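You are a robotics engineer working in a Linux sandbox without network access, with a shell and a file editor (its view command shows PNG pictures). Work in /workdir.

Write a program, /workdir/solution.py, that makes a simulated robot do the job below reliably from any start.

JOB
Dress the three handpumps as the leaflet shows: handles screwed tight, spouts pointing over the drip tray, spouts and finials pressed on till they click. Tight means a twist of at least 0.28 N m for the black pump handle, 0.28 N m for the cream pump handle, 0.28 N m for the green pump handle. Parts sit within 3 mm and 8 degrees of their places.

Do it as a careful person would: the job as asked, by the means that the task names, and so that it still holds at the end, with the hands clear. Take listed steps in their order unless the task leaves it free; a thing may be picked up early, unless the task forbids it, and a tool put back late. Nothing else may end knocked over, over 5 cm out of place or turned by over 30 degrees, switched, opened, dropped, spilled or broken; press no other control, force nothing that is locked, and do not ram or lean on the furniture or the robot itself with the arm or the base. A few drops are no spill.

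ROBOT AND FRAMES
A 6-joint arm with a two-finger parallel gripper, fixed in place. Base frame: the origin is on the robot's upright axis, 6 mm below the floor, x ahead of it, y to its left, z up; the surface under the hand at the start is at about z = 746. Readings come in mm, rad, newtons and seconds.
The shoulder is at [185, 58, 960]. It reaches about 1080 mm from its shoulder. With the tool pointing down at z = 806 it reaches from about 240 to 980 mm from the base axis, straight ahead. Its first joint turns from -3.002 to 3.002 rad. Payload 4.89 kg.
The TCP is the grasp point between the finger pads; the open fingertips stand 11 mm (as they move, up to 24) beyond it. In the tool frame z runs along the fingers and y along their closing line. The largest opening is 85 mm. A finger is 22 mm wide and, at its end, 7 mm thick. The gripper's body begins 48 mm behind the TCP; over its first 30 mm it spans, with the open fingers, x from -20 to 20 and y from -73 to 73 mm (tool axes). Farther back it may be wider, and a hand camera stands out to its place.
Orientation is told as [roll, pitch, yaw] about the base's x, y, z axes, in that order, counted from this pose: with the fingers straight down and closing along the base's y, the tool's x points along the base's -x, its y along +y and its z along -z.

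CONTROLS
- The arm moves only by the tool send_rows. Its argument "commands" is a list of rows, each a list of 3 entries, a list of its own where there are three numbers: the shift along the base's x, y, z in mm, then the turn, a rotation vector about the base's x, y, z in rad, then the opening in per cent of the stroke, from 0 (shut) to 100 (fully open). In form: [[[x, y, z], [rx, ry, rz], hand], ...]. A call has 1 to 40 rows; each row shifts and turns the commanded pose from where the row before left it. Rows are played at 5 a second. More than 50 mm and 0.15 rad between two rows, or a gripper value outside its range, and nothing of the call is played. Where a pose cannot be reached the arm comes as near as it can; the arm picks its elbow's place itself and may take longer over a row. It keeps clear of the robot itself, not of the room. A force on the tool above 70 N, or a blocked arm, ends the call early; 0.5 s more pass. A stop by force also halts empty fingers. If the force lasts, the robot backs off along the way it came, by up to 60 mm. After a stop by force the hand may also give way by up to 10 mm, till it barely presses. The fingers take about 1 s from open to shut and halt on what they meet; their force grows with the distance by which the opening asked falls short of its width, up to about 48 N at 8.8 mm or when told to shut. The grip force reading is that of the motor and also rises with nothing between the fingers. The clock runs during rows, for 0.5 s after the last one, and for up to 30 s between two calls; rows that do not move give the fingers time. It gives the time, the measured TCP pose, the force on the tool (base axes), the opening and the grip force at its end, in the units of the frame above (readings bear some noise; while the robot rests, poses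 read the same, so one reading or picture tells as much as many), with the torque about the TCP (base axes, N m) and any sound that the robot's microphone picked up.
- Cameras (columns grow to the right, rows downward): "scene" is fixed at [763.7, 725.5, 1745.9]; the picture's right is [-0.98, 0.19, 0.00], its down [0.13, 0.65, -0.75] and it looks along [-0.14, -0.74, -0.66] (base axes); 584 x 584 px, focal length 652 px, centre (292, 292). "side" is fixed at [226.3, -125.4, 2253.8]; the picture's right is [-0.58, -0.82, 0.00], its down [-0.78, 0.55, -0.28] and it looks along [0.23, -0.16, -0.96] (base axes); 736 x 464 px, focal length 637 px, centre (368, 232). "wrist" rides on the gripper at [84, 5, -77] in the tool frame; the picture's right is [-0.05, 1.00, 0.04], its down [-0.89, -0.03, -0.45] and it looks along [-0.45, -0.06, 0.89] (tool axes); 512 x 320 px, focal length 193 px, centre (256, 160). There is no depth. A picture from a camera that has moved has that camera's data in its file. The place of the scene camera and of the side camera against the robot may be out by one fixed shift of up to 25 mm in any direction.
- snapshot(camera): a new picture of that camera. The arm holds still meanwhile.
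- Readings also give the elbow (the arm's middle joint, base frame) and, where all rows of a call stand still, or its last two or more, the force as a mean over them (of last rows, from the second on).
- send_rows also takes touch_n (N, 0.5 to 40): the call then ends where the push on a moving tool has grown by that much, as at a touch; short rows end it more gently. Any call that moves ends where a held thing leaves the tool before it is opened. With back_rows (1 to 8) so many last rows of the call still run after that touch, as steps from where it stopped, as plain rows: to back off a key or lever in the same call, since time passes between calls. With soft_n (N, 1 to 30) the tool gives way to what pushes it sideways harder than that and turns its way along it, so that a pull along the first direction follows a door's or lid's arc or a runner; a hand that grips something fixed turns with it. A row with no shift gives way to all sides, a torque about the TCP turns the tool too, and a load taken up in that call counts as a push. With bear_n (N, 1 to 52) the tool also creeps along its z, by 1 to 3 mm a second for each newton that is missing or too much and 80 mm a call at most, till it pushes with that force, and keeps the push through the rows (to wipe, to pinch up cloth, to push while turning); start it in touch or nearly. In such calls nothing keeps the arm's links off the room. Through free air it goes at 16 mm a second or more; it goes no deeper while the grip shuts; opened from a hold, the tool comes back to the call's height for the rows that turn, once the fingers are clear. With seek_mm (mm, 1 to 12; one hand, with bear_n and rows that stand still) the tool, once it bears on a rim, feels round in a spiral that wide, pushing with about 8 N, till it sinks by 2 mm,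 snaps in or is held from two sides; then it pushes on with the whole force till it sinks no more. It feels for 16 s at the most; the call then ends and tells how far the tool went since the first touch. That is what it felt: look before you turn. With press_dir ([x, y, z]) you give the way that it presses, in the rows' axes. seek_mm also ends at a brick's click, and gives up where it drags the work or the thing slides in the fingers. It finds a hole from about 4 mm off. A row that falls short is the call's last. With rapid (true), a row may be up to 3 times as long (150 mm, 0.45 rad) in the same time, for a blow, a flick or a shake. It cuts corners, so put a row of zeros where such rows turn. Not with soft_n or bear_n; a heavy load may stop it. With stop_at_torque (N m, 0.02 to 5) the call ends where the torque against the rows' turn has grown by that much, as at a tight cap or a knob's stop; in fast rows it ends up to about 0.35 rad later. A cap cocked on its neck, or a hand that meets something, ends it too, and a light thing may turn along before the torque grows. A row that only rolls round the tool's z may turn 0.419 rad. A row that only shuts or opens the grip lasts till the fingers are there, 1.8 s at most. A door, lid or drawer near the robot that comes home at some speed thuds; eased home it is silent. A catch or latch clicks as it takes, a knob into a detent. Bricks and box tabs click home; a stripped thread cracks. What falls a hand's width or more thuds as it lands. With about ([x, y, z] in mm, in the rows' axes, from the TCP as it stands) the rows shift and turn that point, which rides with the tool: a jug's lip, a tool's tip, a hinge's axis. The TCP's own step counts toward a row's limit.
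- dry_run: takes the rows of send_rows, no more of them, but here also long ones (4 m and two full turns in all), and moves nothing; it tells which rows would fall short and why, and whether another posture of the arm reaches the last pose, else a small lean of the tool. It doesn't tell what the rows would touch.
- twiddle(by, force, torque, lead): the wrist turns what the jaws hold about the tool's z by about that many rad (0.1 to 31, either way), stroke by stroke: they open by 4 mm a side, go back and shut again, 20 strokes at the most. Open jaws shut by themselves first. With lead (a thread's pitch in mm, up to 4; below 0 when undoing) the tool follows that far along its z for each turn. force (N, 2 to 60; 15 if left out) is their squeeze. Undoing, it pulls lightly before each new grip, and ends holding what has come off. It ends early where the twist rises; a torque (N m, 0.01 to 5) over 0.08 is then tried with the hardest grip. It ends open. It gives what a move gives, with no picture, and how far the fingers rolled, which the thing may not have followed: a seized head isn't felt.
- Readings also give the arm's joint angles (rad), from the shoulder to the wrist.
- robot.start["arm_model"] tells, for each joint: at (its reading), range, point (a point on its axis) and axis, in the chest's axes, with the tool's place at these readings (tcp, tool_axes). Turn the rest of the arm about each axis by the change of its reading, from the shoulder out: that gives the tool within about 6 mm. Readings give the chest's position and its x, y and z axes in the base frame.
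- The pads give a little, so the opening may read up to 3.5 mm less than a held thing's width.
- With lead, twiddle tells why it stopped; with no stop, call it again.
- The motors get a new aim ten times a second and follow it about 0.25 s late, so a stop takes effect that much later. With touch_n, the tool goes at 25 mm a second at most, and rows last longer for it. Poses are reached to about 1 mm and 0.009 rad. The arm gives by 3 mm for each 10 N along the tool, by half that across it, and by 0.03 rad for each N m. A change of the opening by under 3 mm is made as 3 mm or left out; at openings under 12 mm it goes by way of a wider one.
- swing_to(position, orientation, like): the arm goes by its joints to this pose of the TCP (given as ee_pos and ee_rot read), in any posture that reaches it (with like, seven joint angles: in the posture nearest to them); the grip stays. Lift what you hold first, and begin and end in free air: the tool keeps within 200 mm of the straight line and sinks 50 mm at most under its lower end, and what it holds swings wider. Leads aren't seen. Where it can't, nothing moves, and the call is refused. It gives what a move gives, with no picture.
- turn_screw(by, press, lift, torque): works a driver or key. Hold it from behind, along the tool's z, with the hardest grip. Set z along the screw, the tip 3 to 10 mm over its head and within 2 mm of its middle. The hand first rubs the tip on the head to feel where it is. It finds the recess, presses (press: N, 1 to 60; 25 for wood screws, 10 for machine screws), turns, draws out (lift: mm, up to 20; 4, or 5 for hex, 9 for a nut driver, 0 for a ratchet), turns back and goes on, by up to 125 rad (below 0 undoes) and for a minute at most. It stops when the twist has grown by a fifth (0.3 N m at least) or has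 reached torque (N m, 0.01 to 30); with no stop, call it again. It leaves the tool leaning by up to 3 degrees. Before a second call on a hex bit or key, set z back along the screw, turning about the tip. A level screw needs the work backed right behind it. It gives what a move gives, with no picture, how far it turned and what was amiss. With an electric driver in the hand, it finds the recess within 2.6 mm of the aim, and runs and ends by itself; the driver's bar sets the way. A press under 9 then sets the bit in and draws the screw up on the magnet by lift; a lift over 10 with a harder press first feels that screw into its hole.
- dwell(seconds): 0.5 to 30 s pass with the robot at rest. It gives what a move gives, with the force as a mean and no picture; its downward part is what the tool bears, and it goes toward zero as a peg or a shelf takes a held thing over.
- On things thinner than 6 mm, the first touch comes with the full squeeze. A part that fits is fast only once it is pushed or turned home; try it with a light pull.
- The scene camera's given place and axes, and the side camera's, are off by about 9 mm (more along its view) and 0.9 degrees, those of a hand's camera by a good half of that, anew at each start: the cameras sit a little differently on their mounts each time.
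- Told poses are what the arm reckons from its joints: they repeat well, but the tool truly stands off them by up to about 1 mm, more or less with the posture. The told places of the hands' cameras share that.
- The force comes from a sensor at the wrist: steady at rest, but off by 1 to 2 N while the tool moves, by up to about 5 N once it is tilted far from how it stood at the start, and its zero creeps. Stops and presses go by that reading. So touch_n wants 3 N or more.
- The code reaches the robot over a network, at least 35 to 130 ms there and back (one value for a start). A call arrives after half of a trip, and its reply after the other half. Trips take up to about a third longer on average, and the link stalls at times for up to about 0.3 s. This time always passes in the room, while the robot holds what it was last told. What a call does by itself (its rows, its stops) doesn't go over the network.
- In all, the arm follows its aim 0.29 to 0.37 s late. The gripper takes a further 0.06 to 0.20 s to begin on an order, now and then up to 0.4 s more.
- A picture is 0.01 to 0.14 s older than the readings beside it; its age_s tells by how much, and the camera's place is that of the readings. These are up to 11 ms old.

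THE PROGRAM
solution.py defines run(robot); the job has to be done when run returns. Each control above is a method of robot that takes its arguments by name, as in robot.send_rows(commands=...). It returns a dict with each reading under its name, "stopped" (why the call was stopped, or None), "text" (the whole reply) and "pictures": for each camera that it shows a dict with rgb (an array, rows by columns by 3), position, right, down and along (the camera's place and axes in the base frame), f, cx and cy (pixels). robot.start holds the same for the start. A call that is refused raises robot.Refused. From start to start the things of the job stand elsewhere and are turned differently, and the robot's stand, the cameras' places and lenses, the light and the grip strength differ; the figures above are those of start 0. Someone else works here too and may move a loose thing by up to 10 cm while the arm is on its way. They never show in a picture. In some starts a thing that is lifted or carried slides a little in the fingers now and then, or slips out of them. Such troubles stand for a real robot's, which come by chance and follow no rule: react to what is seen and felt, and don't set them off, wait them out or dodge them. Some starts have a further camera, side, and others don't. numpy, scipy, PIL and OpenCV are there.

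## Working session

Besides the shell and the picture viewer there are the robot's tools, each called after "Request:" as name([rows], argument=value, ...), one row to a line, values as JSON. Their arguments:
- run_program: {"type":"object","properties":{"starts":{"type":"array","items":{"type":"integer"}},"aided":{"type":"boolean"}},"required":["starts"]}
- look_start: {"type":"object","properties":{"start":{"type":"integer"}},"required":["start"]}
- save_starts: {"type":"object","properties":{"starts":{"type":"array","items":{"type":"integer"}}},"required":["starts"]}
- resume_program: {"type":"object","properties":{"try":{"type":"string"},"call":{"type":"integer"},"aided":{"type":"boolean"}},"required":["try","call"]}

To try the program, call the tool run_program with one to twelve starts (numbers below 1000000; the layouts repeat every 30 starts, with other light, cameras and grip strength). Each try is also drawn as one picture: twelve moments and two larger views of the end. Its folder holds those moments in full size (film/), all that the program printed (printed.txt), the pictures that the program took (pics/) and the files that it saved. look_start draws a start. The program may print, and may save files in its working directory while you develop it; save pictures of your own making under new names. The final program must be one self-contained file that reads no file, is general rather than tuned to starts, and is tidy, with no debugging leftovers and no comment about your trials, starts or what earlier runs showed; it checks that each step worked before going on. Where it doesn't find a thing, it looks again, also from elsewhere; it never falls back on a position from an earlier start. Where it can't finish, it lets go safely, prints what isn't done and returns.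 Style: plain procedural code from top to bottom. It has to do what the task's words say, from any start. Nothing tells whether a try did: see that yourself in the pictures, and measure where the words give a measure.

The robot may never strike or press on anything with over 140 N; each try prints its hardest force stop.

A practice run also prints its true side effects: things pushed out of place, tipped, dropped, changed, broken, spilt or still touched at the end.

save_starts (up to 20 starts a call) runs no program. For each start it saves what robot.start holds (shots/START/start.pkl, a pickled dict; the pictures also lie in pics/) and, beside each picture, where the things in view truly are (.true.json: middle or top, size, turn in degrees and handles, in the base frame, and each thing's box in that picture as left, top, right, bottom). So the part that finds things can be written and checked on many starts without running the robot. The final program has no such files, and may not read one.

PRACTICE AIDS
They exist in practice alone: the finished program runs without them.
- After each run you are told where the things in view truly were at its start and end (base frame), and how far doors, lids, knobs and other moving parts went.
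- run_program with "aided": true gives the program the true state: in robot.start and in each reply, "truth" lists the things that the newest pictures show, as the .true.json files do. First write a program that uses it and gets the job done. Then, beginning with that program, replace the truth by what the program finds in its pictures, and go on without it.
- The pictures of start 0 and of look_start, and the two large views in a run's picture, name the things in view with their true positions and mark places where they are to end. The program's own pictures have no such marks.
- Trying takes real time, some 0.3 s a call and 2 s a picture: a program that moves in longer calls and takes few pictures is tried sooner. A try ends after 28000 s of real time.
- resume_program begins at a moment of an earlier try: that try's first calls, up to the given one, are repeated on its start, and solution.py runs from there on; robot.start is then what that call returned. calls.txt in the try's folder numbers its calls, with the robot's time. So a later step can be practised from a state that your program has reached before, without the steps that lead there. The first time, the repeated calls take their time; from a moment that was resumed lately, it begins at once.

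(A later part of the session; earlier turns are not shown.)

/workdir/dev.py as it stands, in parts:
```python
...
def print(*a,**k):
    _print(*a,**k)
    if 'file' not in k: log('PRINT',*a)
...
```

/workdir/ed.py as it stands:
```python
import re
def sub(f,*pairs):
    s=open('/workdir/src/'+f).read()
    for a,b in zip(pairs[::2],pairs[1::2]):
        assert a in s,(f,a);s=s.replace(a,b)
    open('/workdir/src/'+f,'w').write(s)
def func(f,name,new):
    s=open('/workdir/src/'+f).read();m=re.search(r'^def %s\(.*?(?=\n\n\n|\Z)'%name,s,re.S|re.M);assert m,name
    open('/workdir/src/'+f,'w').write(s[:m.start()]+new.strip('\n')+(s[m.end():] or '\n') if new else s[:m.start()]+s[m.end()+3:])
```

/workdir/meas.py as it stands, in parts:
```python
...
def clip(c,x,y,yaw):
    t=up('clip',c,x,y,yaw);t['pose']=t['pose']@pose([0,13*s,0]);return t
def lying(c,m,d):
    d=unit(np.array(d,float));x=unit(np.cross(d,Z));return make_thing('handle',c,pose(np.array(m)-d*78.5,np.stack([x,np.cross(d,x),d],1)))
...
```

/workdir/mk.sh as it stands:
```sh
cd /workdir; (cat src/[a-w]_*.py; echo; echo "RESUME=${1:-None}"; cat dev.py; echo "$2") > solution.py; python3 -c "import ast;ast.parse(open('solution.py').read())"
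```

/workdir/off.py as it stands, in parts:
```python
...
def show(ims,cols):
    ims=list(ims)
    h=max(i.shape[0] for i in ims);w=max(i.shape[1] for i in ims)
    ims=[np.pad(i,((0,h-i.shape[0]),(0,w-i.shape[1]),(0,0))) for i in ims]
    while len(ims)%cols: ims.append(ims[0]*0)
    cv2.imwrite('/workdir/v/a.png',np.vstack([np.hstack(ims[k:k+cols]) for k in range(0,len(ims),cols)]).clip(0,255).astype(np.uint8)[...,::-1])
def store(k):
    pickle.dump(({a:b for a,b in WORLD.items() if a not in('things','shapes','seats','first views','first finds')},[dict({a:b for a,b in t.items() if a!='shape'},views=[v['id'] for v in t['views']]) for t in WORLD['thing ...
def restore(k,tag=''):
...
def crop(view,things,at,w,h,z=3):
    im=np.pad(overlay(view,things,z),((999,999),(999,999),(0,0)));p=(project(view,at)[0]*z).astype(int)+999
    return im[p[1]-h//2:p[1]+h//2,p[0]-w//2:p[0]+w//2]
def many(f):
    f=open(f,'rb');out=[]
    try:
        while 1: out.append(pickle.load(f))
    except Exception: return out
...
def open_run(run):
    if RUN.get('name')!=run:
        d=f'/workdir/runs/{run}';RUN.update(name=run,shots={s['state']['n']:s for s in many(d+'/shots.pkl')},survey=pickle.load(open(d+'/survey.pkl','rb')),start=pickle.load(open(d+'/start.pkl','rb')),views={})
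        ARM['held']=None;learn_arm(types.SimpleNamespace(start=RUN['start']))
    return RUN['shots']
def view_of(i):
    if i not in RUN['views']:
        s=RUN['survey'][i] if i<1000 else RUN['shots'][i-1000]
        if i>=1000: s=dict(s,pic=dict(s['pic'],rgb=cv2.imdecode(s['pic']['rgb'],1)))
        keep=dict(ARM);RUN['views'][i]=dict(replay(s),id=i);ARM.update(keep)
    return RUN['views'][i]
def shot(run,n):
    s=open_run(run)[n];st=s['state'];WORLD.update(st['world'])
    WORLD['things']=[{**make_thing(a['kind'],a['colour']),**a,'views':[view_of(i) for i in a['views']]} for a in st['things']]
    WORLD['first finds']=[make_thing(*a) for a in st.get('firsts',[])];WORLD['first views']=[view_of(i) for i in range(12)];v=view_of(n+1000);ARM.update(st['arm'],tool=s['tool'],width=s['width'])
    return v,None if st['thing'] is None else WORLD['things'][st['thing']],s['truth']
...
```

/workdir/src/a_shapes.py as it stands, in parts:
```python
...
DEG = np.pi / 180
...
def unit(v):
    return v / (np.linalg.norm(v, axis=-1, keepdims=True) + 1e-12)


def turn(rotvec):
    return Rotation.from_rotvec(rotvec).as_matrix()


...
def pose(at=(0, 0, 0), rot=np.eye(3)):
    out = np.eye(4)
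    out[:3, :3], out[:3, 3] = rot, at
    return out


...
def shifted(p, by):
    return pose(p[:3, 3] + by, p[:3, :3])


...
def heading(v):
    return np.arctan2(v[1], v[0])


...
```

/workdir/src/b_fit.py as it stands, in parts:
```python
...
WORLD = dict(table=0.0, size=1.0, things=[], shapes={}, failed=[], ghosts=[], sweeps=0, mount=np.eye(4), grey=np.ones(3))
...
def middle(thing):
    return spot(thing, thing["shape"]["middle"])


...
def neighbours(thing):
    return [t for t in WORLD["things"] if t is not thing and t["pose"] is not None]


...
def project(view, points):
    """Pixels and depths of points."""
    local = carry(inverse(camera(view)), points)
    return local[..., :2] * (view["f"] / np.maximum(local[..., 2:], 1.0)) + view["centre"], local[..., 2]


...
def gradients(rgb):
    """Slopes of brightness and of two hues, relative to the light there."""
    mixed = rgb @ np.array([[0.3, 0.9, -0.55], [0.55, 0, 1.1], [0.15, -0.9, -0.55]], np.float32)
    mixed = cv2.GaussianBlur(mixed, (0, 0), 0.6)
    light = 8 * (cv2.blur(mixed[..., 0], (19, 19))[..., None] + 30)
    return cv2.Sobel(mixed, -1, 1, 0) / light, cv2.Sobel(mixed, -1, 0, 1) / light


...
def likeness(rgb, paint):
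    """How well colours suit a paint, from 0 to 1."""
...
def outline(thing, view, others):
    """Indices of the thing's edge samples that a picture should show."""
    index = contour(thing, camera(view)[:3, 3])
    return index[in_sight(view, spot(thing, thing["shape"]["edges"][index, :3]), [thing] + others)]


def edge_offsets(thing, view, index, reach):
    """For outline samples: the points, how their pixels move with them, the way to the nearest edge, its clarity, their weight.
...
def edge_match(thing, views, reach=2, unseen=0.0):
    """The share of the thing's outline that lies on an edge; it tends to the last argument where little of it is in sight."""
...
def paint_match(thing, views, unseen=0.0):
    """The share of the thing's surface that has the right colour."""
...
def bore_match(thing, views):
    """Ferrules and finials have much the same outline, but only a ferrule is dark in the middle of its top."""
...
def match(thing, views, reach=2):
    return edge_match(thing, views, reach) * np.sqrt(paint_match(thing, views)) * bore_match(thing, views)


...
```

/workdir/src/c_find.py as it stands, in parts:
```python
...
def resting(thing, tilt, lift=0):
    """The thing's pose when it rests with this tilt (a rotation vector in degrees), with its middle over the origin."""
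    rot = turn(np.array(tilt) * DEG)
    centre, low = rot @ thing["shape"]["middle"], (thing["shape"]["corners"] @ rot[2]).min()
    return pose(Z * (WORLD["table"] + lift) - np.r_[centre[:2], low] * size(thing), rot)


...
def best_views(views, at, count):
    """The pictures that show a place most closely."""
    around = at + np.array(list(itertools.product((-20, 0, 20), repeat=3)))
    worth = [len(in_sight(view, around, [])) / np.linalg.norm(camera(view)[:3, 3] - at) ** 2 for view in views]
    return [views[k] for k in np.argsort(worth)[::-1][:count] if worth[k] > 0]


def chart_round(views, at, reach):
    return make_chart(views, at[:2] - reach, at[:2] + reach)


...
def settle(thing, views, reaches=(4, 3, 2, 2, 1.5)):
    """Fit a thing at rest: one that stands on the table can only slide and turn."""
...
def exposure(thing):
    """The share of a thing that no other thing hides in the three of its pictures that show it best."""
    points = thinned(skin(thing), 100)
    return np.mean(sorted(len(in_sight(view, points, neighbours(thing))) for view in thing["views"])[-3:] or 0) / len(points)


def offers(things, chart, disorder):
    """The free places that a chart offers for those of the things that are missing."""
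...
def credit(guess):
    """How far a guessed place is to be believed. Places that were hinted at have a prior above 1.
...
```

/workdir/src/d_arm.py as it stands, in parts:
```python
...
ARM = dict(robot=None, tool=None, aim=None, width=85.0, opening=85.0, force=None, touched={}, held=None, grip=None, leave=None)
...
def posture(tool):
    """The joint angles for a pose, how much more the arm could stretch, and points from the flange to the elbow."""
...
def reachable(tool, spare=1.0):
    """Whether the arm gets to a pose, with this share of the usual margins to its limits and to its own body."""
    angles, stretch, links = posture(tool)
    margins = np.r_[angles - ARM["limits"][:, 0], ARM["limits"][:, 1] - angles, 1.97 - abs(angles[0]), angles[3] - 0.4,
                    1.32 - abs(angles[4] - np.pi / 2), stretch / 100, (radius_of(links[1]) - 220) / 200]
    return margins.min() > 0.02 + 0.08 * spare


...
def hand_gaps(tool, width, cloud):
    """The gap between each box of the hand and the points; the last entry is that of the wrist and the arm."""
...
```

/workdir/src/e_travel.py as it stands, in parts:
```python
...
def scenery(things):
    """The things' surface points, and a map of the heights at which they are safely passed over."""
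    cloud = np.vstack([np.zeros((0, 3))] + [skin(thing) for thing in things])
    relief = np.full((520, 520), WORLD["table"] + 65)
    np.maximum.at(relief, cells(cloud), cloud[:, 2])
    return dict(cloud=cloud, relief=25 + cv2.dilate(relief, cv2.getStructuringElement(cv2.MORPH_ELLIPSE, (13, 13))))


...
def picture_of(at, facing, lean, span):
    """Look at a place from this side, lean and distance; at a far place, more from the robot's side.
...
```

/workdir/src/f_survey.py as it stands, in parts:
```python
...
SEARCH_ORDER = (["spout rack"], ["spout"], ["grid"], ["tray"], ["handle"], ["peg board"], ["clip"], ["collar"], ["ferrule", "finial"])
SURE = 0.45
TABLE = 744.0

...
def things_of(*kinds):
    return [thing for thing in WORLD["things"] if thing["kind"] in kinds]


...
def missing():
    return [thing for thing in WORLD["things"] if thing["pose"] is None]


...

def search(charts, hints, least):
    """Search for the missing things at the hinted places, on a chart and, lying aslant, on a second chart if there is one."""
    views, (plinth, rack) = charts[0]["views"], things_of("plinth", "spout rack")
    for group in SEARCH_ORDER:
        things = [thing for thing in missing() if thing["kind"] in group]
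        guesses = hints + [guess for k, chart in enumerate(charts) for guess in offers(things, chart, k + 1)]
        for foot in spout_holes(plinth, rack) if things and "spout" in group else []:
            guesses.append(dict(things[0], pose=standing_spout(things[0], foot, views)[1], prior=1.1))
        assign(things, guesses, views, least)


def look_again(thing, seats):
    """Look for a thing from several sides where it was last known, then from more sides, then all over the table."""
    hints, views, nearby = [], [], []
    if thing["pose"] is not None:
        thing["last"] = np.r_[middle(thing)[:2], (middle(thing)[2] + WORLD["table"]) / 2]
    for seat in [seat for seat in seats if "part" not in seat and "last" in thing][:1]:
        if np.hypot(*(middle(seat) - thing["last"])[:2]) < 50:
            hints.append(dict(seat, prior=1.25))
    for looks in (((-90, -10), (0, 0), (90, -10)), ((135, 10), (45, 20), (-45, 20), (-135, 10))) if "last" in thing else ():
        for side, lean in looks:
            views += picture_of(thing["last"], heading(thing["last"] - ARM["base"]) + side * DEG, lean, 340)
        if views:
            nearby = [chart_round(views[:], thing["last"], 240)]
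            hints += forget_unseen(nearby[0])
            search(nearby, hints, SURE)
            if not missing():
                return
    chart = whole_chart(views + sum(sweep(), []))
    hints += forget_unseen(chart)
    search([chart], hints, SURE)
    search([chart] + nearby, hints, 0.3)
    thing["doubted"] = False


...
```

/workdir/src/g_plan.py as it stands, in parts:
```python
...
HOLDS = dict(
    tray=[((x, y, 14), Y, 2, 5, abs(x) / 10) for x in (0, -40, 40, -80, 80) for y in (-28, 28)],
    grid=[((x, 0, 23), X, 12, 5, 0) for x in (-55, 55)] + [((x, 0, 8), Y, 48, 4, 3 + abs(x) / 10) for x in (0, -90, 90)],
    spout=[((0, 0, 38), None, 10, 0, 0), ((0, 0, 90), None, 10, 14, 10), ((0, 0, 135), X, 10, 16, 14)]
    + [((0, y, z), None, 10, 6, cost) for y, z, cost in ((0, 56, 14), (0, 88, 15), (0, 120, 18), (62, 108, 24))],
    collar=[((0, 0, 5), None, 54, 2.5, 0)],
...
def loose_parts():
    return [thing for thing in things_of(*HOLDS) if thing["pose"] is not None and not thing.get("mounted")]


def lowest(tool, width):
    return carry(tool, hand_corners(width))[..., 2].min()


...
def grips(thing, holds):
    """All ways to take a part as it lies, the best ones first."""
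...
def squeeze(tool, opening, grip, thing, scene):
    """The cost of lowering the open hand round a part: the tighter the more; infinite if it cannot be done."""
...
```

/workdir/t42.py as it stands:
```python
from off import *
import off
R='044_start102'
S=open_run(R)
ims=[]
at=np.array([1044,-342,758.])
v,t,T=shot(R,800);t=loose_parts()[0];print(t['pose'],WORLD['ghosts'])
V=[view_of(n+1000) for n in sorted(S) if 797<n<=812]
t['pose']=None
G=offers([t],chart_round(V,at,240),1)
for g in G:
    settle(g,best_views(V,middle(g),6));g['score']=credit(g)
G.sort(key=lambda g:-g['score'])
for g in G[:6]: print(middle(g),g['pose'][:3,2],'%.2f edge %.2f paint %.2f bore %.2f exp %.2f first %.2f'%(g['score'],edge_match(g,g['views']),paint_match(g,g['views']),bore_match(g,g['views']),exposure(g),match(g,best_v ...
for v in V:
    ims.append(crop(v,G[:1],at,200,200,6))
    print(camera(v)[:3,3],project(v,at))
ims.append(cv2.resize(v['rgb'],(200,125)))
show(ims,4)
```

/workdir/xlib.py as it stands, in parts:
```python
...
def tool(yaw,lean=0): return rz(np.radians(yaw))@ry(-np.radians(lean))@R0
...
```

View /workdir/v/a.png

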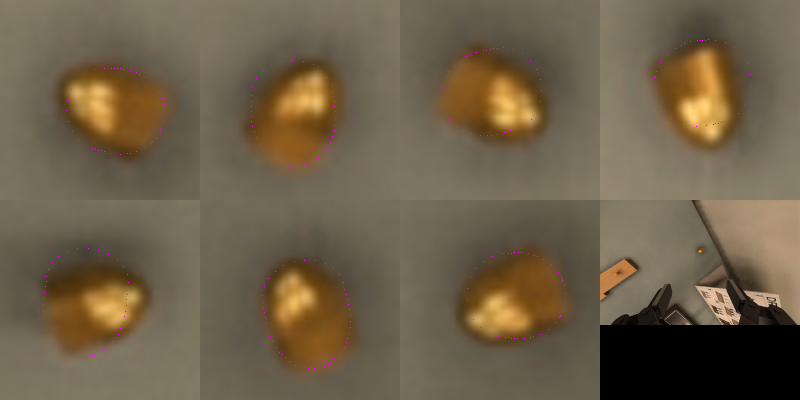

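```bash
cd /workdir && export OMP_NUM_THREADS=1 OPENBLAS_NUM_THREADS=1 && cat >> t42.py <<'E'
for tilt in (93,98):
  for a in range(0,360,20):
    g=dict(t,prior=1,pose=shifted(pose(rot=turn(Z*a*DEG))@resting(t,(tilt,0,0)),at*[1,1,0]));e0=edge_match(g,V,3);t0=time.time()
    settle(g,best_views(V,at,6));print(tilt,a,middle(g),g['pose'][:3,2],'%.2f -> %.2f %.2f  %.2fs'%(e0,edge_match(g,g['views']),credit(g),time.time()-t0))
E
python3 t42.py | tail -36
```

```text
93 0 [1047.3  -341.95  765.13] [ 0.05 -1.   -0.01] 0.12 -> 0.32 0.27  0.04s
93 20 [1048.36 -342.6   763.43] [ 0.28 -0.96 -0.04] 0.13 -> 0.32 0.27  0.03s
93 40 [1048.57 -341.65  763.3 ] [ 0.48 -0.87 -0.06] 0.13 -> 0.25 0.21  0.03s
93 60 [1046.85 -346.29  761.65] [ 0.88 -0.47 -0.05] 0.16 -> 0.27 0.25  0.03s
93 80 [1045.48 -346.51  762.15] [ 1.   -0.09 -0.01] 0.18 -> 0.33 0.29  0.03s
93 100 [1045.6  -346.5   762.14] [ 0.99  0.12 -0.07] 0.17 -> 0.31 0.27  0.03s
93 120 [1045.48 -345.91  763.07] [ 0.9   0.42 -0.11] 0.17 -> 0.27 0.23  0.04s
93 140 [1050.44 -341.03  759.39] [0.67 0.74 0.  ] 0.19 -> 0.23 0.19  0.03s
93 160 [1047.67 -344.36  757.09] [ 0.29  0.95 -0.07] 0.20 -> 0.18 0.16  0.03s
93 180 [1047.86 -341.58  757.64] [-0.1   0.99 -0.04] 0.21 -> 0.26 0.22  0.03s
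93 200 [1047.7  -341.02  757.23] [-0.37  0.93 -0.02] 0.32 -> 0.33 0.29  0.04s
93 220 [1044.13 -341.9   757.12] [-0.65  0.76 -0.06] 0.45 -> 0.37 0.35  0.03s
93 240 [1043.   -344.55  757.04] [-0.85  0.52 -0.08] 0.32 -> 0.31 0.27  0.03s
93 260 [1046.27 -344.6   757.03] [-0.98  0.19 -0.08] 0.24 -> 0.18 0.17  0.03s
93 280 [1041.63 -345.8   758.84] [-0.98 -0.18 -0.02] 0.19 -> 0.21 0.18  0.03s
93 300 [1042.74 -348.8   757.6 ] [-0.85 -0.52 -0.05] 0.14 -> 0.24 0.21  0.03s
93 320 [1044.08 -345.43  765.44] [-0.67 -0.74  0.04] 0.11 -> 0.26 0.23  0.03s
93 340 [1046.89 -343.29  765.28] [-0.22 -0.97 -0.11] 0.11 -> 0.28 0.24  0.03s
98 0 [1047.29 -341.9   765.46] [ 0.03 -1.   -0.09] 0.12 -> 0.32 0.26  0.03s
98 20 [1048.19 -342.56  763.75] [ 0.29 -0.95 -0.13] 0.12 -> 0.32 0.27  0.03s
98 40 [1049.13 -342.16  762.59] [ 0.49 -0.86 -0.16] 0.13 -> 0.24 0.20  0.03s
98 60 [1046.45 -346.08  762.1 ] [ 0.89 -0.45 -0.09] 0.15 -> 0.28 0.25  0.03s
98 80 [1044.72 -346.2   763.47] [ 0.99 -0.08 -0.08] 0.18 -> 0.32 0.28  0.03s
98 100 [1045.77 -346.5   761.96] [ 0.98  0.12 -0.13] 0.18 -> 0.31 0.27  0.03s
98 120 [1045.3  -346.17  762.63] [ 0.89  0.43 -0.17] 0.18 -> 0.26 0.21  0.03s
98 140 [1049.16 -343.24  756.82] [ 0.65  0.74 -0.14] 0.20 -> 0.19 0.16  0.03s
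98 160 [1048.1  -345.1   756.82] [ 0.27  0.95 -0.15] 0.21 -> 0.19 0.17  0.04s
98 180 [1048.31 -344.1   756.83] [-0.11  0.98 -0.17] 0.21 -> 0.26 0.24  0.04s
98 200 [1048.27 -343.22  756.84] [-0.38  0.9  -0.19] 0.32 -> 0.33 0.29  0.03s
98 220 [1047.28 -343.47  756.84] [-0.59  0.77 -0.24] 0.44 -> 0.33 0.30  0.03s
98 240 [1043.59 -344.67  756.81] [-0.83  0.53 -0.14] 0.32 -> 0.33 0.29  0.03s
98 260 [1047.41 -344.53  756.84] [-0.96  0.2  -0.18] 0.24 -> 0.18 0.17  0.03s
98 280 [1043.37 -345.63  757.47] [-0.97 -0.19 -0.13] 0.21 -> 0.21 0.18  0.03s
98 300 [1041.41 -347.67  760.75] [-0.82 -0.55 -0.18] 0.17 -> 0.25 0.22  0.03s
98 320 [1041.43 -348.54  762.46] [-0.65 -0.74 -0.2 ] 0.12 -> 0.31 0.27  0.04s
98 340 [1046.89 -343.3   765.43] [-0.22 -0.96 -0.18] 0.10 -> 0.28 0.23  0.03s
```

```bash
cd /workdir && export OMP_NUM_THREADS=1 OPENBLAS_NUM_THREADS=1 && head -n 14 t42.py > t43.py && sed -i '$d' t43.py && cat >> t43.py <<'E'
g=G[2]
for v in V:
    z=10;p=project(v,at)[0].round().astype(int)
    im=cv2.resize(v['rgb'][p[1]-15:p[1]+15,p[0]-15:p[0]+15],None,fx=z,fy=z,interpolation=cv2.INTER_CUBIC).clip(0,255).astype(np.uint8)
    i=outline(g,v,[]);P,sl,o,c,l=edge_offsets(g,v,i,2)
    for q,oo,cc in zip(project(v,P)[0],o,c): cv2.circle(im,tuple(((q-p+15.5)*z).astype(int).tolist()),2,(0,255,0) if cc*np.exp(-(oo/1.2)**2)>.4 else (255,0,255),-1)
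    ims.append(im);print('%.2f'%edge_match(g,[v]),np.abs(o).mean(),c.mean(),l.sum())
show(ims,4)
E
python3 t43.py | tail -7
```

```text
0.29 1.4655325517058373 0.64315784 53.32007968209084
0.26 1.6164877340482662 0.38048956 53.87975469455661
0.28 1.4834444120272317 0.46883926 53.13062378473455
0.20 1.7295405583169599 0.55719906 52.434135960437395
0.27 1.3559603116550851 0.64105636 52.2414631843229
0.28 1.5501127134775743 0.6145349 54.53264659710136
0.28 1.329630864360793 0.7892586 53.67657733940246
```

View /workdir/v/a.png

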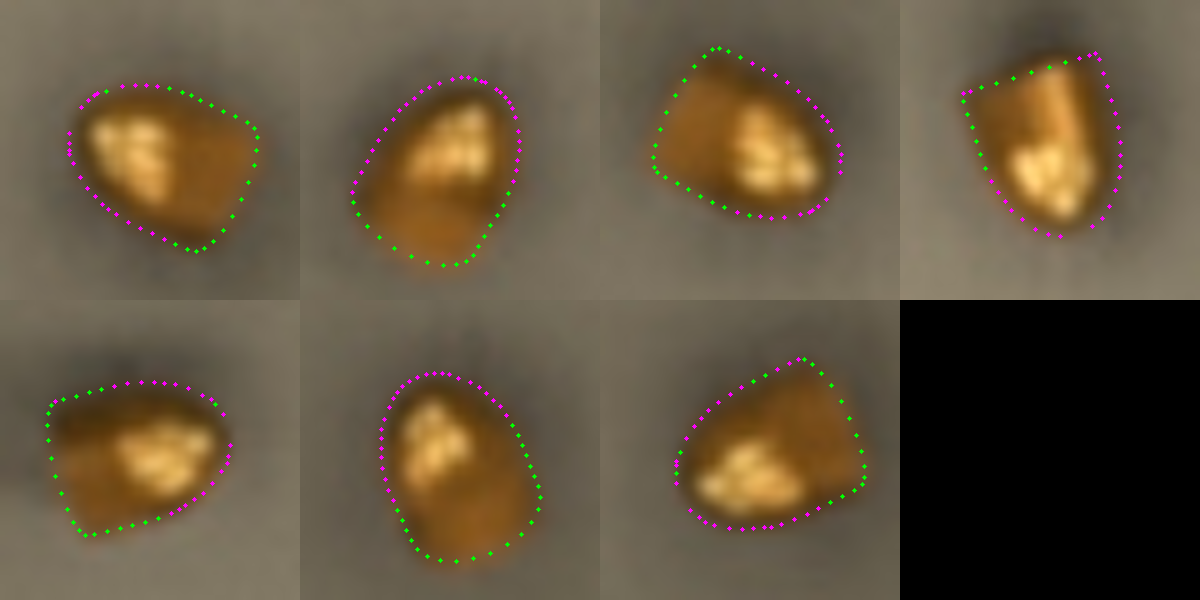

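```bash
cd /workdir && export OMP_NUM_THREADS=1 OPENBLAS_NUM_THREADS=1 && cat > e9.py <<'E'
from ed import *
sub('f_survey.py','''def look_again(thing, seats):''','''def pictures_round(at, looks, span):
    return [view for side, lean in looks for view in picture_of(at, heading(at - ARM["base"]) + side * DEG, lean, span)]


def look_closely(thing):
    """Search for a faintly seen thing once more in close pictures. A very faint one that does not show there is given up."""
    faint, reach = dict(thing), thing["shape"]["radius"] + 50
    views = pictures_round(middle(faint), LOOKS[0], 130 + reach)
    thing["pose"] = None
    if views:
        search([chart_round(views, middle(faint), reach)] * 2, [dict(faint, prior=1)], max(faint["score"], 0.3), [thing])
    if thing["pose"] is None and faint["score"] > 0.3:
        thing.update(faint)
    elif thing["pose"] is None:
        WORLD["ghosts"].append(middle(faint))


def look_again(thing, seats):''',
'''    for looks in (((-90, -10), (0, 0), (90, -10)), ((135, 10), (45, 20), (-45, 20), (-135, 10))) if "last" in thing else ():
        for side, lean in looks:
            views += picture_of(thing["last"], heading(thing["last"] - ARM["base"]) + side * DEG, lean, 340)
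''','''    for looks in LOOKS if "last" in thing else ():
        views += pictures_round(thing["last"], looks, 340)
''','''search(nearby, hints, SURE)''','''search(nearby, hints, SURE, missing())''',
'''    search([chart], hints, SURE)
    search([chart] + nearby, hints, 0.3)
    thing["doubted"] = False
''','''    search([chart], hints, SURE, missing())
    thing["doubted"], unsure = False, missing()
    search([chart] + nearby, hints, 0.2, unsure)
    for other in unsure:
        if other["pose"] is not None and other["score"] <= SURE:
            look_closely(other)
''',
'''def search(charts, hints, least):
    """Search for the missing things at''','''def search(charts, hints, least, lost):
    """Search for lost things at''','''[thing for thing in missing() if thing["kind"] in group]''','''[thing for thing in lost if thing["kind"] in group]''',
'''SURE = 0.45
''','''LOOKS = (((-90, -10), (0, 0), (90, -10)), ((135, 10), (45, 20), (-45, 20), (-135, 10)))
SURE = 0.45
''')
E
PYTHONPATH=. python3 e9.py; sh mk.sh "('043_start102',797,20)"
```

```text
(no output)
```

Request:
resume_program(try="043_start102", call=797, aided=true)

```text
start 102: the program ran to its end; ended at 3441 s after 571 calls; force stops 0; side effects: none; picture: runs/045_start102/film.png
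truly, at the start (base frame, mm): drip tray middle [461.0, -258.0, 757.0], turned -132.0 degrees; drip grid middle [294.0, -492.0, 761.0], turned -17.0 degrees; pillar collar middle [652.0, -17.0, 754.0], turned -130.0 degrees; red pump clip middle [492.0, -562.0, 784.0], turned -83.0 degrees; handle ferrule middle [624.0, -127.0, 760.0], turned 55.0 degrees; pillar collar middle [529.0, 3.0, 754.0], turned 35.0 degrees; blue pump clip middle [222.0, -780.0, 784.0], turned 119.0 degrees; handle ferrule middle [505.0, -119.0, 760.0], turned -113.0 degrees; pillar collar middle [749.0, -186.0, 754.0], turned -105.0 degrees; yellow pump clip middle [367.0, -220.0, 784.0], turned 146.0 degrees; handle ferrule middle [801.0, -263.0, 760.0], turned 5.0 degrees; black pump handle middle [843.0, 76.0, 763.0], turned 83.0 degrees; brass finial middle [902.0, -219.0, 761.0], turned 33.0 degrees; swan neck spout middle [230.0, -572.0, 847.0], turned -136.0 degrees; cream pump handle middle [781.0, 182.0, 763.0], turned 55.0 degrees; brass finial middle [585.0, -50.0, 761.0], turned 2.0 degrees
truly, at the end (base frame, mm): drip tray middle [651.0, -404.0, 763.0], turned -129.0 degrees; drip grid middle [650.0, -404.0, 772.0], turned -129.0 degrees; pillar collar middle [625.0, -239.0, 785.0], turned 101.0 degrees; red pump clip middle [615.0, -231.0, 860.0], turned -129.0 degrees; handle ferrule middle [554.0, -327.0, 853.0], turned 92.0 degrees; pillar collar middle [483.0, -414.0, 785.0], turned -173.0 degrees; blue pump clip middle [544.0, -319.0, 860.0], turned -129.0 degrees; handle ferrule middle [624.0, -238.0, 853.0], turned -32.0 degrees; pillar collar middle [554.0, -327.0, 785.0], turned 51.0 degrees; yellow pump clip middle [475.0, -406.0, 860.0], turned -130.0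 degrees; handle ferrule middle [483.0, -414.0, 853.0], turned 131.0 degrees; black pump handle middle [624.0, -239.0, 952.0], turned -153.0 degrees; brass finial middle [1044.0, -342.0, 758.0], turned -151.0 degrees; swan neck spout middle [692.0, -293.0, 865.0], turned -129.0 degrees; cream pump handle middle [554.0, -326.0, 952.0], turned -61.0 degrees; brass finial middle [624.0, -239.0, 1040.0], turned 156.0 degrees
Trouble: no such part lies where the hand can take it.
Trouble: no such part lies where the hand can take it.
Trouble: no such part lies where the hand can take it.
Trouble: no such part lies where the hand can take it.
Trouble: no such part lies where the hand can take it.
Trouble: no such part lies where the hand can take it.
Trouble: no such part lies where the hand can take it.
Trouble: no such part lies where the hand can take it.
Trouble: no such part lies where the hand can take it.
Trouble: no such part lies where the hand can take it.
Trouble: no such part lies where the hand can take it.
Trouble: no such part lies where the hand can take it.
Trouble: no such part lies where the hand can take it.
Trouble: no such part lies where the hand can take it.
Not done: finial.
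plinth [ 553.5 -326.4  746.2] yaw -128.9 s 1.021 real 1188
```

```bash
cd /workdir && export OMP_NUM_THREADS=1 OPENBLAS_NUM_THREADS=1 && grep -E "REVIEW" runs/045_start102/log.txt | cut -c1-200; cat > t44.py <<'E'
from off import *
import off,collections
R='045_start102'
S=open_run(R)
v,t,T=shot(R,min(n for n in S if n>843));t=loose_parts()[0];print(t['pose'],t['score'],t['views'] and match(t,t['views']))
out=unit((middle(t)-ARM['base'])*[1,1,0]);print('axis.out',t['pose'][:3,2]@out)
sc=scenery(neighbours(t))
G=grips(t,HOLDS['finial']);print(len(G))
for p in sorted(G,key=lambda p:-posture(p['tool'])[1])[:40]:
    op=p['width']+9;tool=p['tool'];a,s,_=posture(tool)
    print(p['hold'][0],'%.0f'%p['cost'],tool[:3,2],'yz %.2f xz %.2f'%(tool[2,1],tool[2,0]),a,'%.0f'%s,reachable(tool,.4),'low %.1f'%(lowest(tool,op)-WORLD['table']),squeeze(tool,op,p['grip'],t,sc),hand_gaps(tool,op,sc['cloud']).min().round())
E
python3 t44.py
```

```text
 844 2052.8 REVIEW [('finial', [1048.0, -347.0, 759.0], 0.34)]
 891 2182.3 REVIEW [('finial', [1040.0, -343.0, 773.0], 0.31)]
 939 2327.7 REVIEW []
 984 2476.2 REVIEW [('finial', None, 0.24)]
1031 2595.0 REVIEW [('finial', None, 0.24)]
1077 2712.5 REVIEW [('finial', None, 0.23)]
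1120 2819.3 REVIEW [('finial', None, 0.21)]
1165 2937.2 REVIEW [('finial', None, 0.25)]
1203 3025.9 REVIEW [('finial', None, 0.25)]
1241 3120.6 REVIEW [('finial', None, 0.25)]
1285 3233.6 REVIEW [('finial', None, 0.2)]
1323 3319.5 REVIEW [('finial', None, 0.2)]
1361 3414.3 REVIEW [('finial', None, 0.2)]
[[   1.      0.      0.   1047.55]
 [  -0.      1.      0.   -346.74]
 [  -0.     -0.      1.    746.23]
 [   0.      0.      0.      1.  ]] 0.30117486854256464 0.3705662756419353
axis.out -7.847318914713326e-10
2400
(0, 0, 13) 21 [ 0.82 -0.22 -0.53] yz -0.00 xz -0.85 [-0.52  1.45  0.65  3.1   1.35 -0.14] 43 True low -21.5 inf -42.0
(0, 0, 13) 21 [ 0.82 -0.22 -0.53] yz 0.00 xz 0.85 [-0.52  1.45  0.65  3.1   1.35  3.  ] 43 True low 2.3 inf -42.0
(0, 0, 13) 29 [ 0.78 -0.32 -0.53] yz 0.00 xz 0.85 [-0.49  1.45  0.64  3.11  1.49  3.09] 42 False low 2.3 inf -54.0
(0, 0, 13) 29 [ 0.78 -0.32 -0.53] yz -0.00 xz -0.85 [-0.49  1.45  0.64  3.11  1.49 -0.05] 42 True low -21.5 inf -54.0
(0, 0, 13) 29 [ 0.84 -0.11 -0.53] yz -0.00 xz -0.85 [-0.55  1.46  0.63  3.06  1.21 -0.23] 40 True low -21.5 inf -62.0
(0, 0, 13) 29 [ 0.84 -0.11 -0.53] yz 0.00 xz 0.85 [-0.55  1.46  0.63  3.06  1.21  2.91] 40 True low 2.3 inf -62.0
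(0, 0, 13) 20 [ 0.75 -0.2  -0.63] yz -0.00 xz -0.78 [-0.52  1.42  0.63  2.92  1.37 -0.16] 40 True low -5.0 inf -41.0
(0, 0, 13) 20 [ 0.75 -0.2  -0.63] yz 0.00 xz 0.78 [-0.52  1.42  0.63  2.92  1.37  2.98] 40 True low 2.6 inf -41.0
(0, 0, 8) 7 [ 0.82 -0.22 -0.53] yz -0.00 xz -0.85 [-0.52  1.46  0.62  3.08  1.35 -0.14] 39 True low -21.5 inf -41.0
(0, 0, 8) 7 [ 0.82 -0.22 -0.53] yz 0.00 xz 0.85 [-0.52  1.46  0.62  3.08  1.35  3.  ] 39 False low 2.3 inf -41.0
(0, 0, 13) 28 [ 0.72 -0.3  -0.63] yz -0.00 xz -0.78 [-0.48  1.42  0.62  2.93  1.5  -0.06] 39 True low -5.0 inf -61.0
(0, 0, 13) 28 [ 0.72 -0.3  -0.63] yz 0.00 xz 0.78 [-0.48  1.42  0.62  2.93  1.5   3.08] 39 False low 2.6 inf -61.0
(0, 0, 8) 15 [ 0.78 -0.32 -0.53] yz 0.00 xz 0.85 [-0.49  1.46  0.61  3.09  1.49  3.09] 38 False low 2.3 inf -55.0
(0, 0, 8) 15 [ 0.78 -0.32 -0.53] yz -0.00 xz -0.85 [-0.49  1.46  0.61  3.09  1.49 -0.05] 38 True low -21.5 inf -55.0
(0, 0, 13) 21 [ 0.73 -0.42 -0.53] yz -0.00 xz -0.85 [-0.45  1.47  0.61  3.09  1.63  0.04] 38 True low -21.5 inf -68.0
(0, 0, 13) 21 [ 0.73 -0.42 -0.53] yz 0.00 xz 0.85 [-0.45  1.47  0.61  3.09  1.63 -3.1 ] 38 False low 2.3 inf -68.0
(0, 0, 13) 28 [ 0.77 -0.1  -0.63] yz -0.00 xz -0.78 [-0.55  1.42  0.61  2.88  1.25 -0.27] 37 True low -5.0 inf -59.0
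(0, 0, 13) 28 [ 0.77 -0.1  -0.63] yz 0.00 xz 0.78 [-0.55  1.42  0.61  2.88  1.25  2.87] 37 True low 2.6 inf -59.0
(0, 0, 8) 15 [ 0.84 -0.11 -0.53] yz -0.00 xz -0.85 [-0.55  1.47  0.6   3.04  1.22 -0.23] 37 True low -21.5 inf -61.0
(0, 0, 8) 15 [ 0.84 -0.11 -0.53] yz 0.00 xz 0.85 [-0.55  1.47  0.6   3.04  1.22  2.91] 37 True low 2.3 inf -61.0
(0, 0, 8) 6 [ 0.75 -0.2  -0.63] yz -0.00 xz -0.78 [-0.51  1.43  0.59  2.9   1.38 -0.16] 35 True low -5.2 inf -40.0
(0, 0, 8) 6 [ 0.75 -0.2  -0.63] yz 0.00 xz 0.78 [-0.51  1.43  0.59  2.9   1.38  2.98] 35 True low 2.4 inf -40.0
(0, 0, 13) 20 [ 0.67 -0.39 -0.63] yz -0.00 xz -0.78 [-0.45  1.43  0.59  2.91  1.63  0.05] 35 True low -5.0 inf -74.0
(0, 0, 13) 20 [ 0.67 -0.39 -0.63] yz 0.00 xz 0.78 [-0.45  1.43  0.59  2.91  1.63 -3.1 ] 35 False low 2.6 inf -74.0
(0, 0, 13) 25 [ 0.91 -0.24 -0.34] yz -0.00 xz -0.94 [-0.53  1.55  0.59  3.35  1.32 -0.09] 35 True low -48.5 inf -74.0
(0, 0, 13) 25 [ 0.91 -0.24 -0.34] yz 0.00 xz 0.94 [-0.53  1.55  0.59  3.35  1.32  3.05] 35 False low -1.6 inf -74.0
(0, 0, 13) 21 [ 0.85 -0.   -0.53] yz -0.00 xz -0.85 [-0.59  1.47  0.58  2.98  1.08 -0.34] 34 True low -21.5 inf -73.0
(0, 0, 13) 21 [ 0.85 -0.   -0.53] yz 0.00 xz 0.85 [-0.59  1.47  0.58  2.98  1.08  2.8 ] 34 True low 2.3 inf -73.0
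(0, 0, 8) 14 [ 0.72 -0.3  -0.63] yz -0.00 xz -0.78 [-0.48  1.44  0.58  2.91  1.5  -0.06] 34 True low -5.2 inf -61.0
(0, 0, 8) 14 [ 0.72 -0.3  -0.63] yz 0.00 xz 0.78 [-0.48  1.44  0.58  2.91  1.5   3.08] 34 False low 2.4 inf -61.0
(0, 0, 13) 33 [ 0.87 -0.36 -0.34] yz 0.00 xz 0.94 [-0.49  1.56  0.58  3.36  1.48  3.11] 34 False low -1.6 inf -71.0
(0, 0, 13) 33 [ 0.87 -0.36 -0.34] yz -0.00 xz -0.94 [-0.49  1.56  0.58  3.36  1.48 -0.03] 34 True low -48.5 inf -71.0
(0, 0, 8) 7 [ 0.73 -0.42 -0.53] yz -0.00 xz -0.85 [-0.45  1.48  0.58  3.07  1.63  0.04] 34 True low -21.5 inf -68.0
(0, 0, 8) 7 [ 0.73 -0.42 -0.53] yz 0.00 xz 0.85 [-0.45  1.48  0.58  3.07  1.63 -3.1 ] 34 False low 2.3 inf -68.0
(0, 0, 8) 14 [ 0.77 -0.1  -0.63] yz -0.00 xz -0.78 [-0.54  1.44  0.57  2.86  1.25 -0.27] 33 True low -5.2 inf -57.0
(0, 0, 8) 14 [ 0.77 -0.1  -0.63] yz 0.00 xz 0.78 [-0.54  1.44  0.57  2.86  1.25  2.87] 33 True low 2.4 inf -57.0
(0, 0, 13) 19 [ 0.68 -0.18 -0.71] yz -0.00 xz -0.71 [-0.51  1.41  0.57  2.74  1.4  -0.18] 32 True low 3.1 inf -40.0
(0, 0, 13) 19 [ 0.68 -0.18 -0.71] yz 0.00 xz 0.71 [-0.51  1.41  0.57  2.74  1.4   2.96] 32 True low 3.1 inf -40.0
(0, 0, 8) 11 [ 0.91 -0.24 -0.34] yz -0.00 xz -0.94 [-0.53  1.56  0.57  3.34  1.32 -0.09] 32 True low -48.5 inf -74.0
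(0, 0, 8) 11 [ 0.91 -0.24 -0.34] yz 0.00 xz 0.94 [-0.53  1.56  0.57  3.34  1.32  3.05] 32 False low -1.6 inf -74.0
```

```bash
cd /workdir && export OMP_NUM_THREADS=1 OPENBLAS_NUM_THREADS=1 && cat > t43.py <<'E'
from off import *
import off
R='045_start102'
S=open_run(R)
ims=[]
at=np.array([1044,-342,758.])
v,t,T=shot(R,800);t=loose_parts()[0]
V=[view_of(n+1000) for n in sorted(S) if 836<n<=844];print([(v['id'],project(v,at)) for v in V])
t['pose']=None
G=offers([t],chart_round(V,at,70),1)+offers([t],chart_round(V,at,70),2)
for g in G:
    settle(g,best_views(V,middle(g),6));g['score']=credit(g)
G.sort(key=lambda g:-g['score'])
for g in G[:6]: print(middle(g),g['pose'][:3,2],'%.2f edge %.2f paint %.2f bore %.2f exp %.2f first %.2f'%(g['score'],edge_match(g,g['views']),paint_match(g,g['views']),bore_match(g,g['views']),exposure(g),match(g,best_views(WORLD['first views'],middle(g),5))))
g=dict(t,prior=1,pose=shifted(pose(rot=turn(Z*222*DEG))@resting(t,(93,0,0)),at*[1,1,0]));print(match(g,V));settle(g,V);print(middle(g),g['pose'][:3,2],match(g,V))
for v in V:
    z=7;p=project(v,at)[0].round().astype(int)
    im=cv2.resize(v['rgb'][p[1]-25:p[1]+25,p[0]-25:p[0]+25],None,fx=z,fy=z,interpolation=cv2.INTER_CUBIC).clip(0,255).astype(np.uint8)
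    i=outline(g,v,[]);P,sl,o,c,l=edge_offsets(g,v,i,2)
    for q,oo,cc in zip(project(v,P)[0],o,c): cv2.circle(im,tuple(((q-p+25.5)*z).astype(int).tolist()),2,(0,255,0) if cc*np.exp(-(oo/1.2)**2)>.4 else (255,0,255),-1)
    ims.append(im);print('%.2f'%edge_match(g,[v]),np.abs(o).mean(),c.mean(),l.sum())
show(ims,3)
E
python3 t43.py
```

```text
[(1838, (array([216.3 , 127.18]), array(295.73))), (1841, (array([254.74,  70.49]), array(270.68))), (1844, (array([296.69, 125.8 ]), array(310.49)))]
[1047.49 -346.19  761.03] [-0. -0.  1.] 0.38 edge 0.40 paint 0.91 bore 1.00 exp 1.00 first 0.00
[1048.01 -346.76  759.33] [ 0.44 -0.22 -0.87] 0.34 edge 0.43 paint 0.90 bore 1.00 exp 1.00 first 0.00
[1040.83 -343.9   773.3 ] [-0.4   0.13  0.91] 0.33 edge 0.41 paint 0.92 bore 1.00 exp 1.00 first 0.00
[1047.68 -346.77  761.72] [-0.03 -0.2   0.98] 0.33 edge 0.40 paint 0.92 bore 1.00 exp 1.00 first 0.00
[1049.01 -347.39  758.85] [ 0.42 -0.22 -0.88] 0.32 edge 0.41 paint 0.86 bore 1.00 exp 1.00 first 0.00
[1043.   -342.16  757.23] [-0.7   0.71 -0.06] 0.32 edge 0.41 paint 0.85 bore 1.00 exp 1.00 first 0.00
0.329859471939113
[1043.27 -342.16  757.08] [-0.68  0.73 -0.07] 0.3779290908110214
0.35 1.2893433446378642 0.518538 62.53312171327424
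0.36 1.290402226878897 0.5995733 71.44855509734882
0.28 1.4755448720395743 0.46090785 59.39692855374643
```

```bash
cd /workdir && export OMP_NUM_THREADS=1 OPENBLAS_NUM_THREADS=1 && cat > t45.py <<'E'
"""collect pictures of lying finials"""
from off import *
ims=[];C=[]
for d in sorted(glob.glob('runs/0[234]*/shots.pkl')):
    run=d.split('/')[1]
    if int(run[:3])<29: continue
    seen={}
    for s in many(d):
        for q in s['truth'] or []:
            if 'finial' in q['name'] and (q.get('tilt') or 0)>70 and q['centre'][2]<800 and s['state']['held'] is None: seen.setdefault(tuple(np.round(np.array(q['centre'])/8)),[q]).append(s['state']['n'])
    for k,v in seen.items():
        if len(v)>3: print(run,v[0]['centre'],v[0]['tilt'],v[1:12]);C.append((run,v[0],v[1:]))
pickle.dump(C,open('v/lying.pkl','wb'))
E
python3 t45.py
```

```text
038_start75 [670.0, -283.0, 751.0] 98 [631, 633, 635, 637, 639, 641, 643, 645, 647, 649, 651]
038_start75 [715.0, -294.0, 751.0] 98 [778, 780, 782, 784, 786, 788, 790, 792, 794, 796, 798]
043_start102 [1044.0, -342.0, 758.0] 98 [734, 736, 738, 740, 742, 744, 746, 748, 750, 752, 754]
044_start102 [1044.0, -342.0, 758.0] 98 [738, 742, 734, 736, 744, 754, 800, 802, 804, 806, 808]
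045_start102 [1044.0, -342.0, 758.0] 98 [738, 742, 734, 736, 744, 754, 800, 802, 804, 806, 808]
```

```bash
cd /workdir && export OMP_NUM_THREADS=1 OPENBLAS_NUM_THREADS=1 && cat > t43.py <<'E'
from off import *
import off
def flat(v,mode):
    if not mode: return v
    L=likeness(v['rgb'],'brass')[...,None]
    B=np.float32([135,95,30])*WORLD['grey']
    if mode==2:
        L=cv2.morphologyEx(L,cv2.MORPH_CLOSE,np.ones((5,5)))[...,None]
    return dict(v,flat=np.float32(v['rgb']+L*(B-v['rgb'])),slopes=gradients(np.float32(v['rgb']+L*(B-v['rgb']))))
ims=[]
for R,n0,ns,at in(('044_start102',800,(800,802,804),(1044,-342,758.)),('038_start75',631,(631,633,635),(670,-283,751.)),('038_start75',778,(778,780,782),(715,-294,751.))):
  at=np.array(at)
  for mode in(0,1,2):
    v,t,T=shot(R,n0);t=min([t for t in things_of('finial') if t.get('doubted') or t['pose'] is None],key=id);t['pose']=None
    V=[flat(view_of(n+1000),mode) for n in ns]
    G=offers([t],chart_round(V,at,240),1)+offers([t],chart_round(V,at,70),2)
    for g in G:
        settle(g,best_views(V,middle(g),6));g['score']=credit(g)
    G.sort(key=lambda g:-g['score']);print(R,mode)
    for g in G[:4]+[g for g in G if np.linalg.norm(middle(g)-at)>25][:2]: print('  ',middle(g)-at,g['pose'][:3,2],'%.2f edge %.2f paint %.2f exp %.2f'%(g['score'],edge_match(g,g['views']),paint_match(g,g['views']),exposure(g)))
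    ims.append(crop(dict(V[0],rgb=V[0].get('flat',V[0]['rgb'])),G[:1],at,260,260,6))
show(ims,3)
E
python3 t43.py
```

```text
044_start102 0
   [ 3.41 -4.62  3.03] [-0.  0.  1.] 0.39 edge 0.41 paint 0.89 exp 1.00
   [ 2.25 -3.85  7.44] [ 0.44 -0.3  -0.85] 0.30 edge 0.38 paint 0.86 exp 1.00
   [ 1.97 -4.73  6.04] [-0.03 -0.18  0.98] 0.29 edge 0.36 paint 0.89 exp 1.00
   [-0.52 -3.55  9.29] [0.   0.03 1.  ] 0.29 edge 0.37 paint 0.85 exp 1.00
   [-10.85  -2.22  22.58] [0.01 0.02 1.  ] 0.17 edge 0.25 paint 0.67 exp 1.00
   [-11.85   5.39  27.91] [-0.69  0.72 -0.06] 0.16 edge 0.23 paint 0.62 exp 1.00
044_start102 1
   [ 0.75 -0.49 -0.37] [-0.67  0.74 -0.07] 0.63 edge 0.78 paint 0.90 exp 1.00
   [ 1.05 -0.78 -0.3 ] [-0.64  0.75 -0.17] 0.63 edge 0.78 paint 0.89 exp 1.00
   [ 0.73 -0.68  0.36] [-0.64  0.75 -0.17] 0.63 edge 0.78 paint 0.89 exp 1.00
   [-0.53  0.2   2.15] [-0.7   0.68  0.21] 0.63 edge 0.77 paint 0.90 exp 1.00
   [-13.46  -1.07  21.51] [-0.76 -0.38 -0.52] 0.16 edge 0.24 paint 0.63 exp 1.00
   [-136.1   219.53   11.92] [-0.01 -0.01  1.  ] 0.16 edge 0.32 paint 0.87 exp 0.31
044_start102 2
   [ 1.12 -0.82 -0.37] [-0.64  0.75 -0.17] 0.63 edge 0.78 paint 0.89 exp 1.00
   [ 0.81 -0.52 -0.47] [-0.67  0.74 -0.07] 0.63 edge 0.78 paint 0.90 exp 1.00
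   [ 0.8  -0.73  0.3 ] [-0.64  0.75 -0.18] 0.62 edge 0.78 paint 0.89 exp 1.00
   [-0.45  0.14  2.23] [-0.7   0.68  0.22] 0.62 edge 0.77 paint 0.90 exp 1.00
   [-136.08  219.52   11.97] [-0.01 -0.01  1.  ] 0.16 edge 0.32 paint 0.87 exp 0.31
   [-140.47  219.29   10.43] [-0.86  0.51 -0.06] 0.14 edge 0.27 paint 0.88 exp 0.37
038_start75 0
   [6.89 1.81 3.28] [-0. -0.  1.] 0.39 edge 0.42 paint 0.87 exp 1.00
   [1.66 1.1  6.06] [-0.79 -0.07  0.61] 0.33 edge 0.41 paint 0.90 exp 1.00
   [ 2.92  2.05 11.83] [-0.07  0.    1.  ] 0.33 edge 0.42 paint 0.87 exp 1.00
   [6.31 1.2  1.5 ] [ 0.36  0.02 -0.93] 0.30 edge 0.38 paint 0.84 exp 1.00
   [-80.28 149.5    9.5 ] [ 0.79 -0.61 -0.  ] 0.23 edge 0.30 paint 0.84 exp 0.82
   [112.18  14.67  26.85] [0.65 0.76 0.02] 0.20 edge 0.27 paint 0.85 exp 0.67
038_start75 1
   [0.65 0.2  2.27] [-0.97 -0.21 -0.12] 0.64 edge 0.79 paint 0.91 exp 1.00
   [0.91 0.15 1.85] [-0.97 -0.21 -0.13] 0.64 edge 0.79 paint 0.91 exp 1.00
   [0.46 0.15 2.04] [-0.98 -0.18 -0.05] 0.64 edge 0.79 paint 0.91 exp 1.00
   [-0.46  0.03  3.2 ] [-0.97 -0.18  0.15] 0.64 edge 0.79 paint 0.91 exp 1.00
   [  89.83 -198.39   11.11] [-0.06  0.05  1.  ] 0.50 edge 0.67 paint 0.82 exp 0.67
   [  88.38 -197.45   12.15] [ 0.79 -0.61 -0.08] 0.32 edge 0.42 paint 0.80 exp 0.79
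038_start75 2
   [0.71 0.18 2.22] [-0.97 -0.21 -0.12] 0.64 edge 0.80 paint 0.91 exp 1.00
   [0.98 0.14 1.78] [-0.97 -0.21 -0.13] 0.64 edge 0.80 paint 0.91 exp 1.00
   [-0.45  0.01  3.19] [-0.97 -0.18  0.15] 0.64 edge 0.79 paint 0.91 exp 1.00
   [0.51 0.14 1.99] [-0.98 -0.18 -0.05] 0.64 edge 0.79 paint 0.91 exp 1.00
   [  89.82 -198.38   11.12] [-0.06  0.06  1.  ] 0.50 edge 0.67 paint 0.82 exp 0.67
   [  88.19 -197.32   12.36] [ 0.79 -0.6  -0.08] 0.32 edge 0.42 paint 0.80 exp 0.79
038_start75 0
   [-0.41  0.9  -0.68] [ 0.48  0.88 -0.06] 0.35 edge 0.46 paint 0.81 exp 1.00
   [-0.54 -0.51 -0.21] [ 0.59  0.8  -0.13] 0.35 edge 0.45 paint 0.85 exp 1.00
   [-0.34 -0.55 -0.94] [ 0.59  0.8  -0.13] 0.35 edge 0.44 paint 0.85 exp 1.00
   [ 0.28  0.44 -0.55] [ 0.59  0.81 -0.01] 0.34 edge 0.44 paint 0.84 exp 1.00
   [84.1  25.43 17.25] [ 0.62  0.78 -0.02] 0.22 edge 0.29 paint 0.81 exp 1.00
   [100.56  43.15   5.69] [-0.02 -0.01  1.  ] 0.17 edge 0.34 paint 0.84 exp 0.63
038_start75 1
   [-0.01 -0.87  1.18] [0.5  0.86 0.12] 0.54 edge 0.69 paint 0.86 exp 1.00
   [ 0.12 -0.51  1.27] [ 0.59  0.81 -0.06] 0.53 edge 0.68 paint 0.85 exp 1.00
   [ 0.07 -0.49  1.5 ] [ 0.59  0.81 -0.07] 0.53 edge 0.68 paint 0.85 exp 1.00
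   [ 0.13 -0.97  1.3 ] [0.55 0.82 0.13] 0.53 edge 0.68 paint 0.86 exp 1.00
   [102.56  43.14   5.46] [-0.02 -0.02  1.  ] 0.20 edge 0.35 paint 0.80 exp 0.65
   [-18.37  74.57  12.7 ] [-0.01  0.02  1.  ] 0.18 edge 0.23 paint 0.86 exp 0.83
038_start75 2
   [-0.   -0.86  1.24] [0.5  0.86 0.12] 0.55 edge 0.69 paint 0.86 exp 1.00
   [ 0.1  -0.71  0.67] [ 0.57  0.82 -0.02] 0.54 edge 0.68 paint 0.86 exp 1.00
   [ 0.13 -0.97  1.31] [0.55 0.82 0.13] 0.54 edge 0.68 paint 0.86 exp 1.00
   [ 0.06 -0.63  1.06] [ 0.57  0.82 -0.04] 0.54 edge 0.68 paint 0.86 exp 1.00
   [102.56  43.13   5.48] [-0.02 -0.02  1.  ] 0.19 edge 0.35 paint 0.80 exp 0.66
   [-18.29  74.55  12.81] [-0.01  0.02  1.  ] 0.18 edge 0.23 paint 0.86 exp 0.83
```

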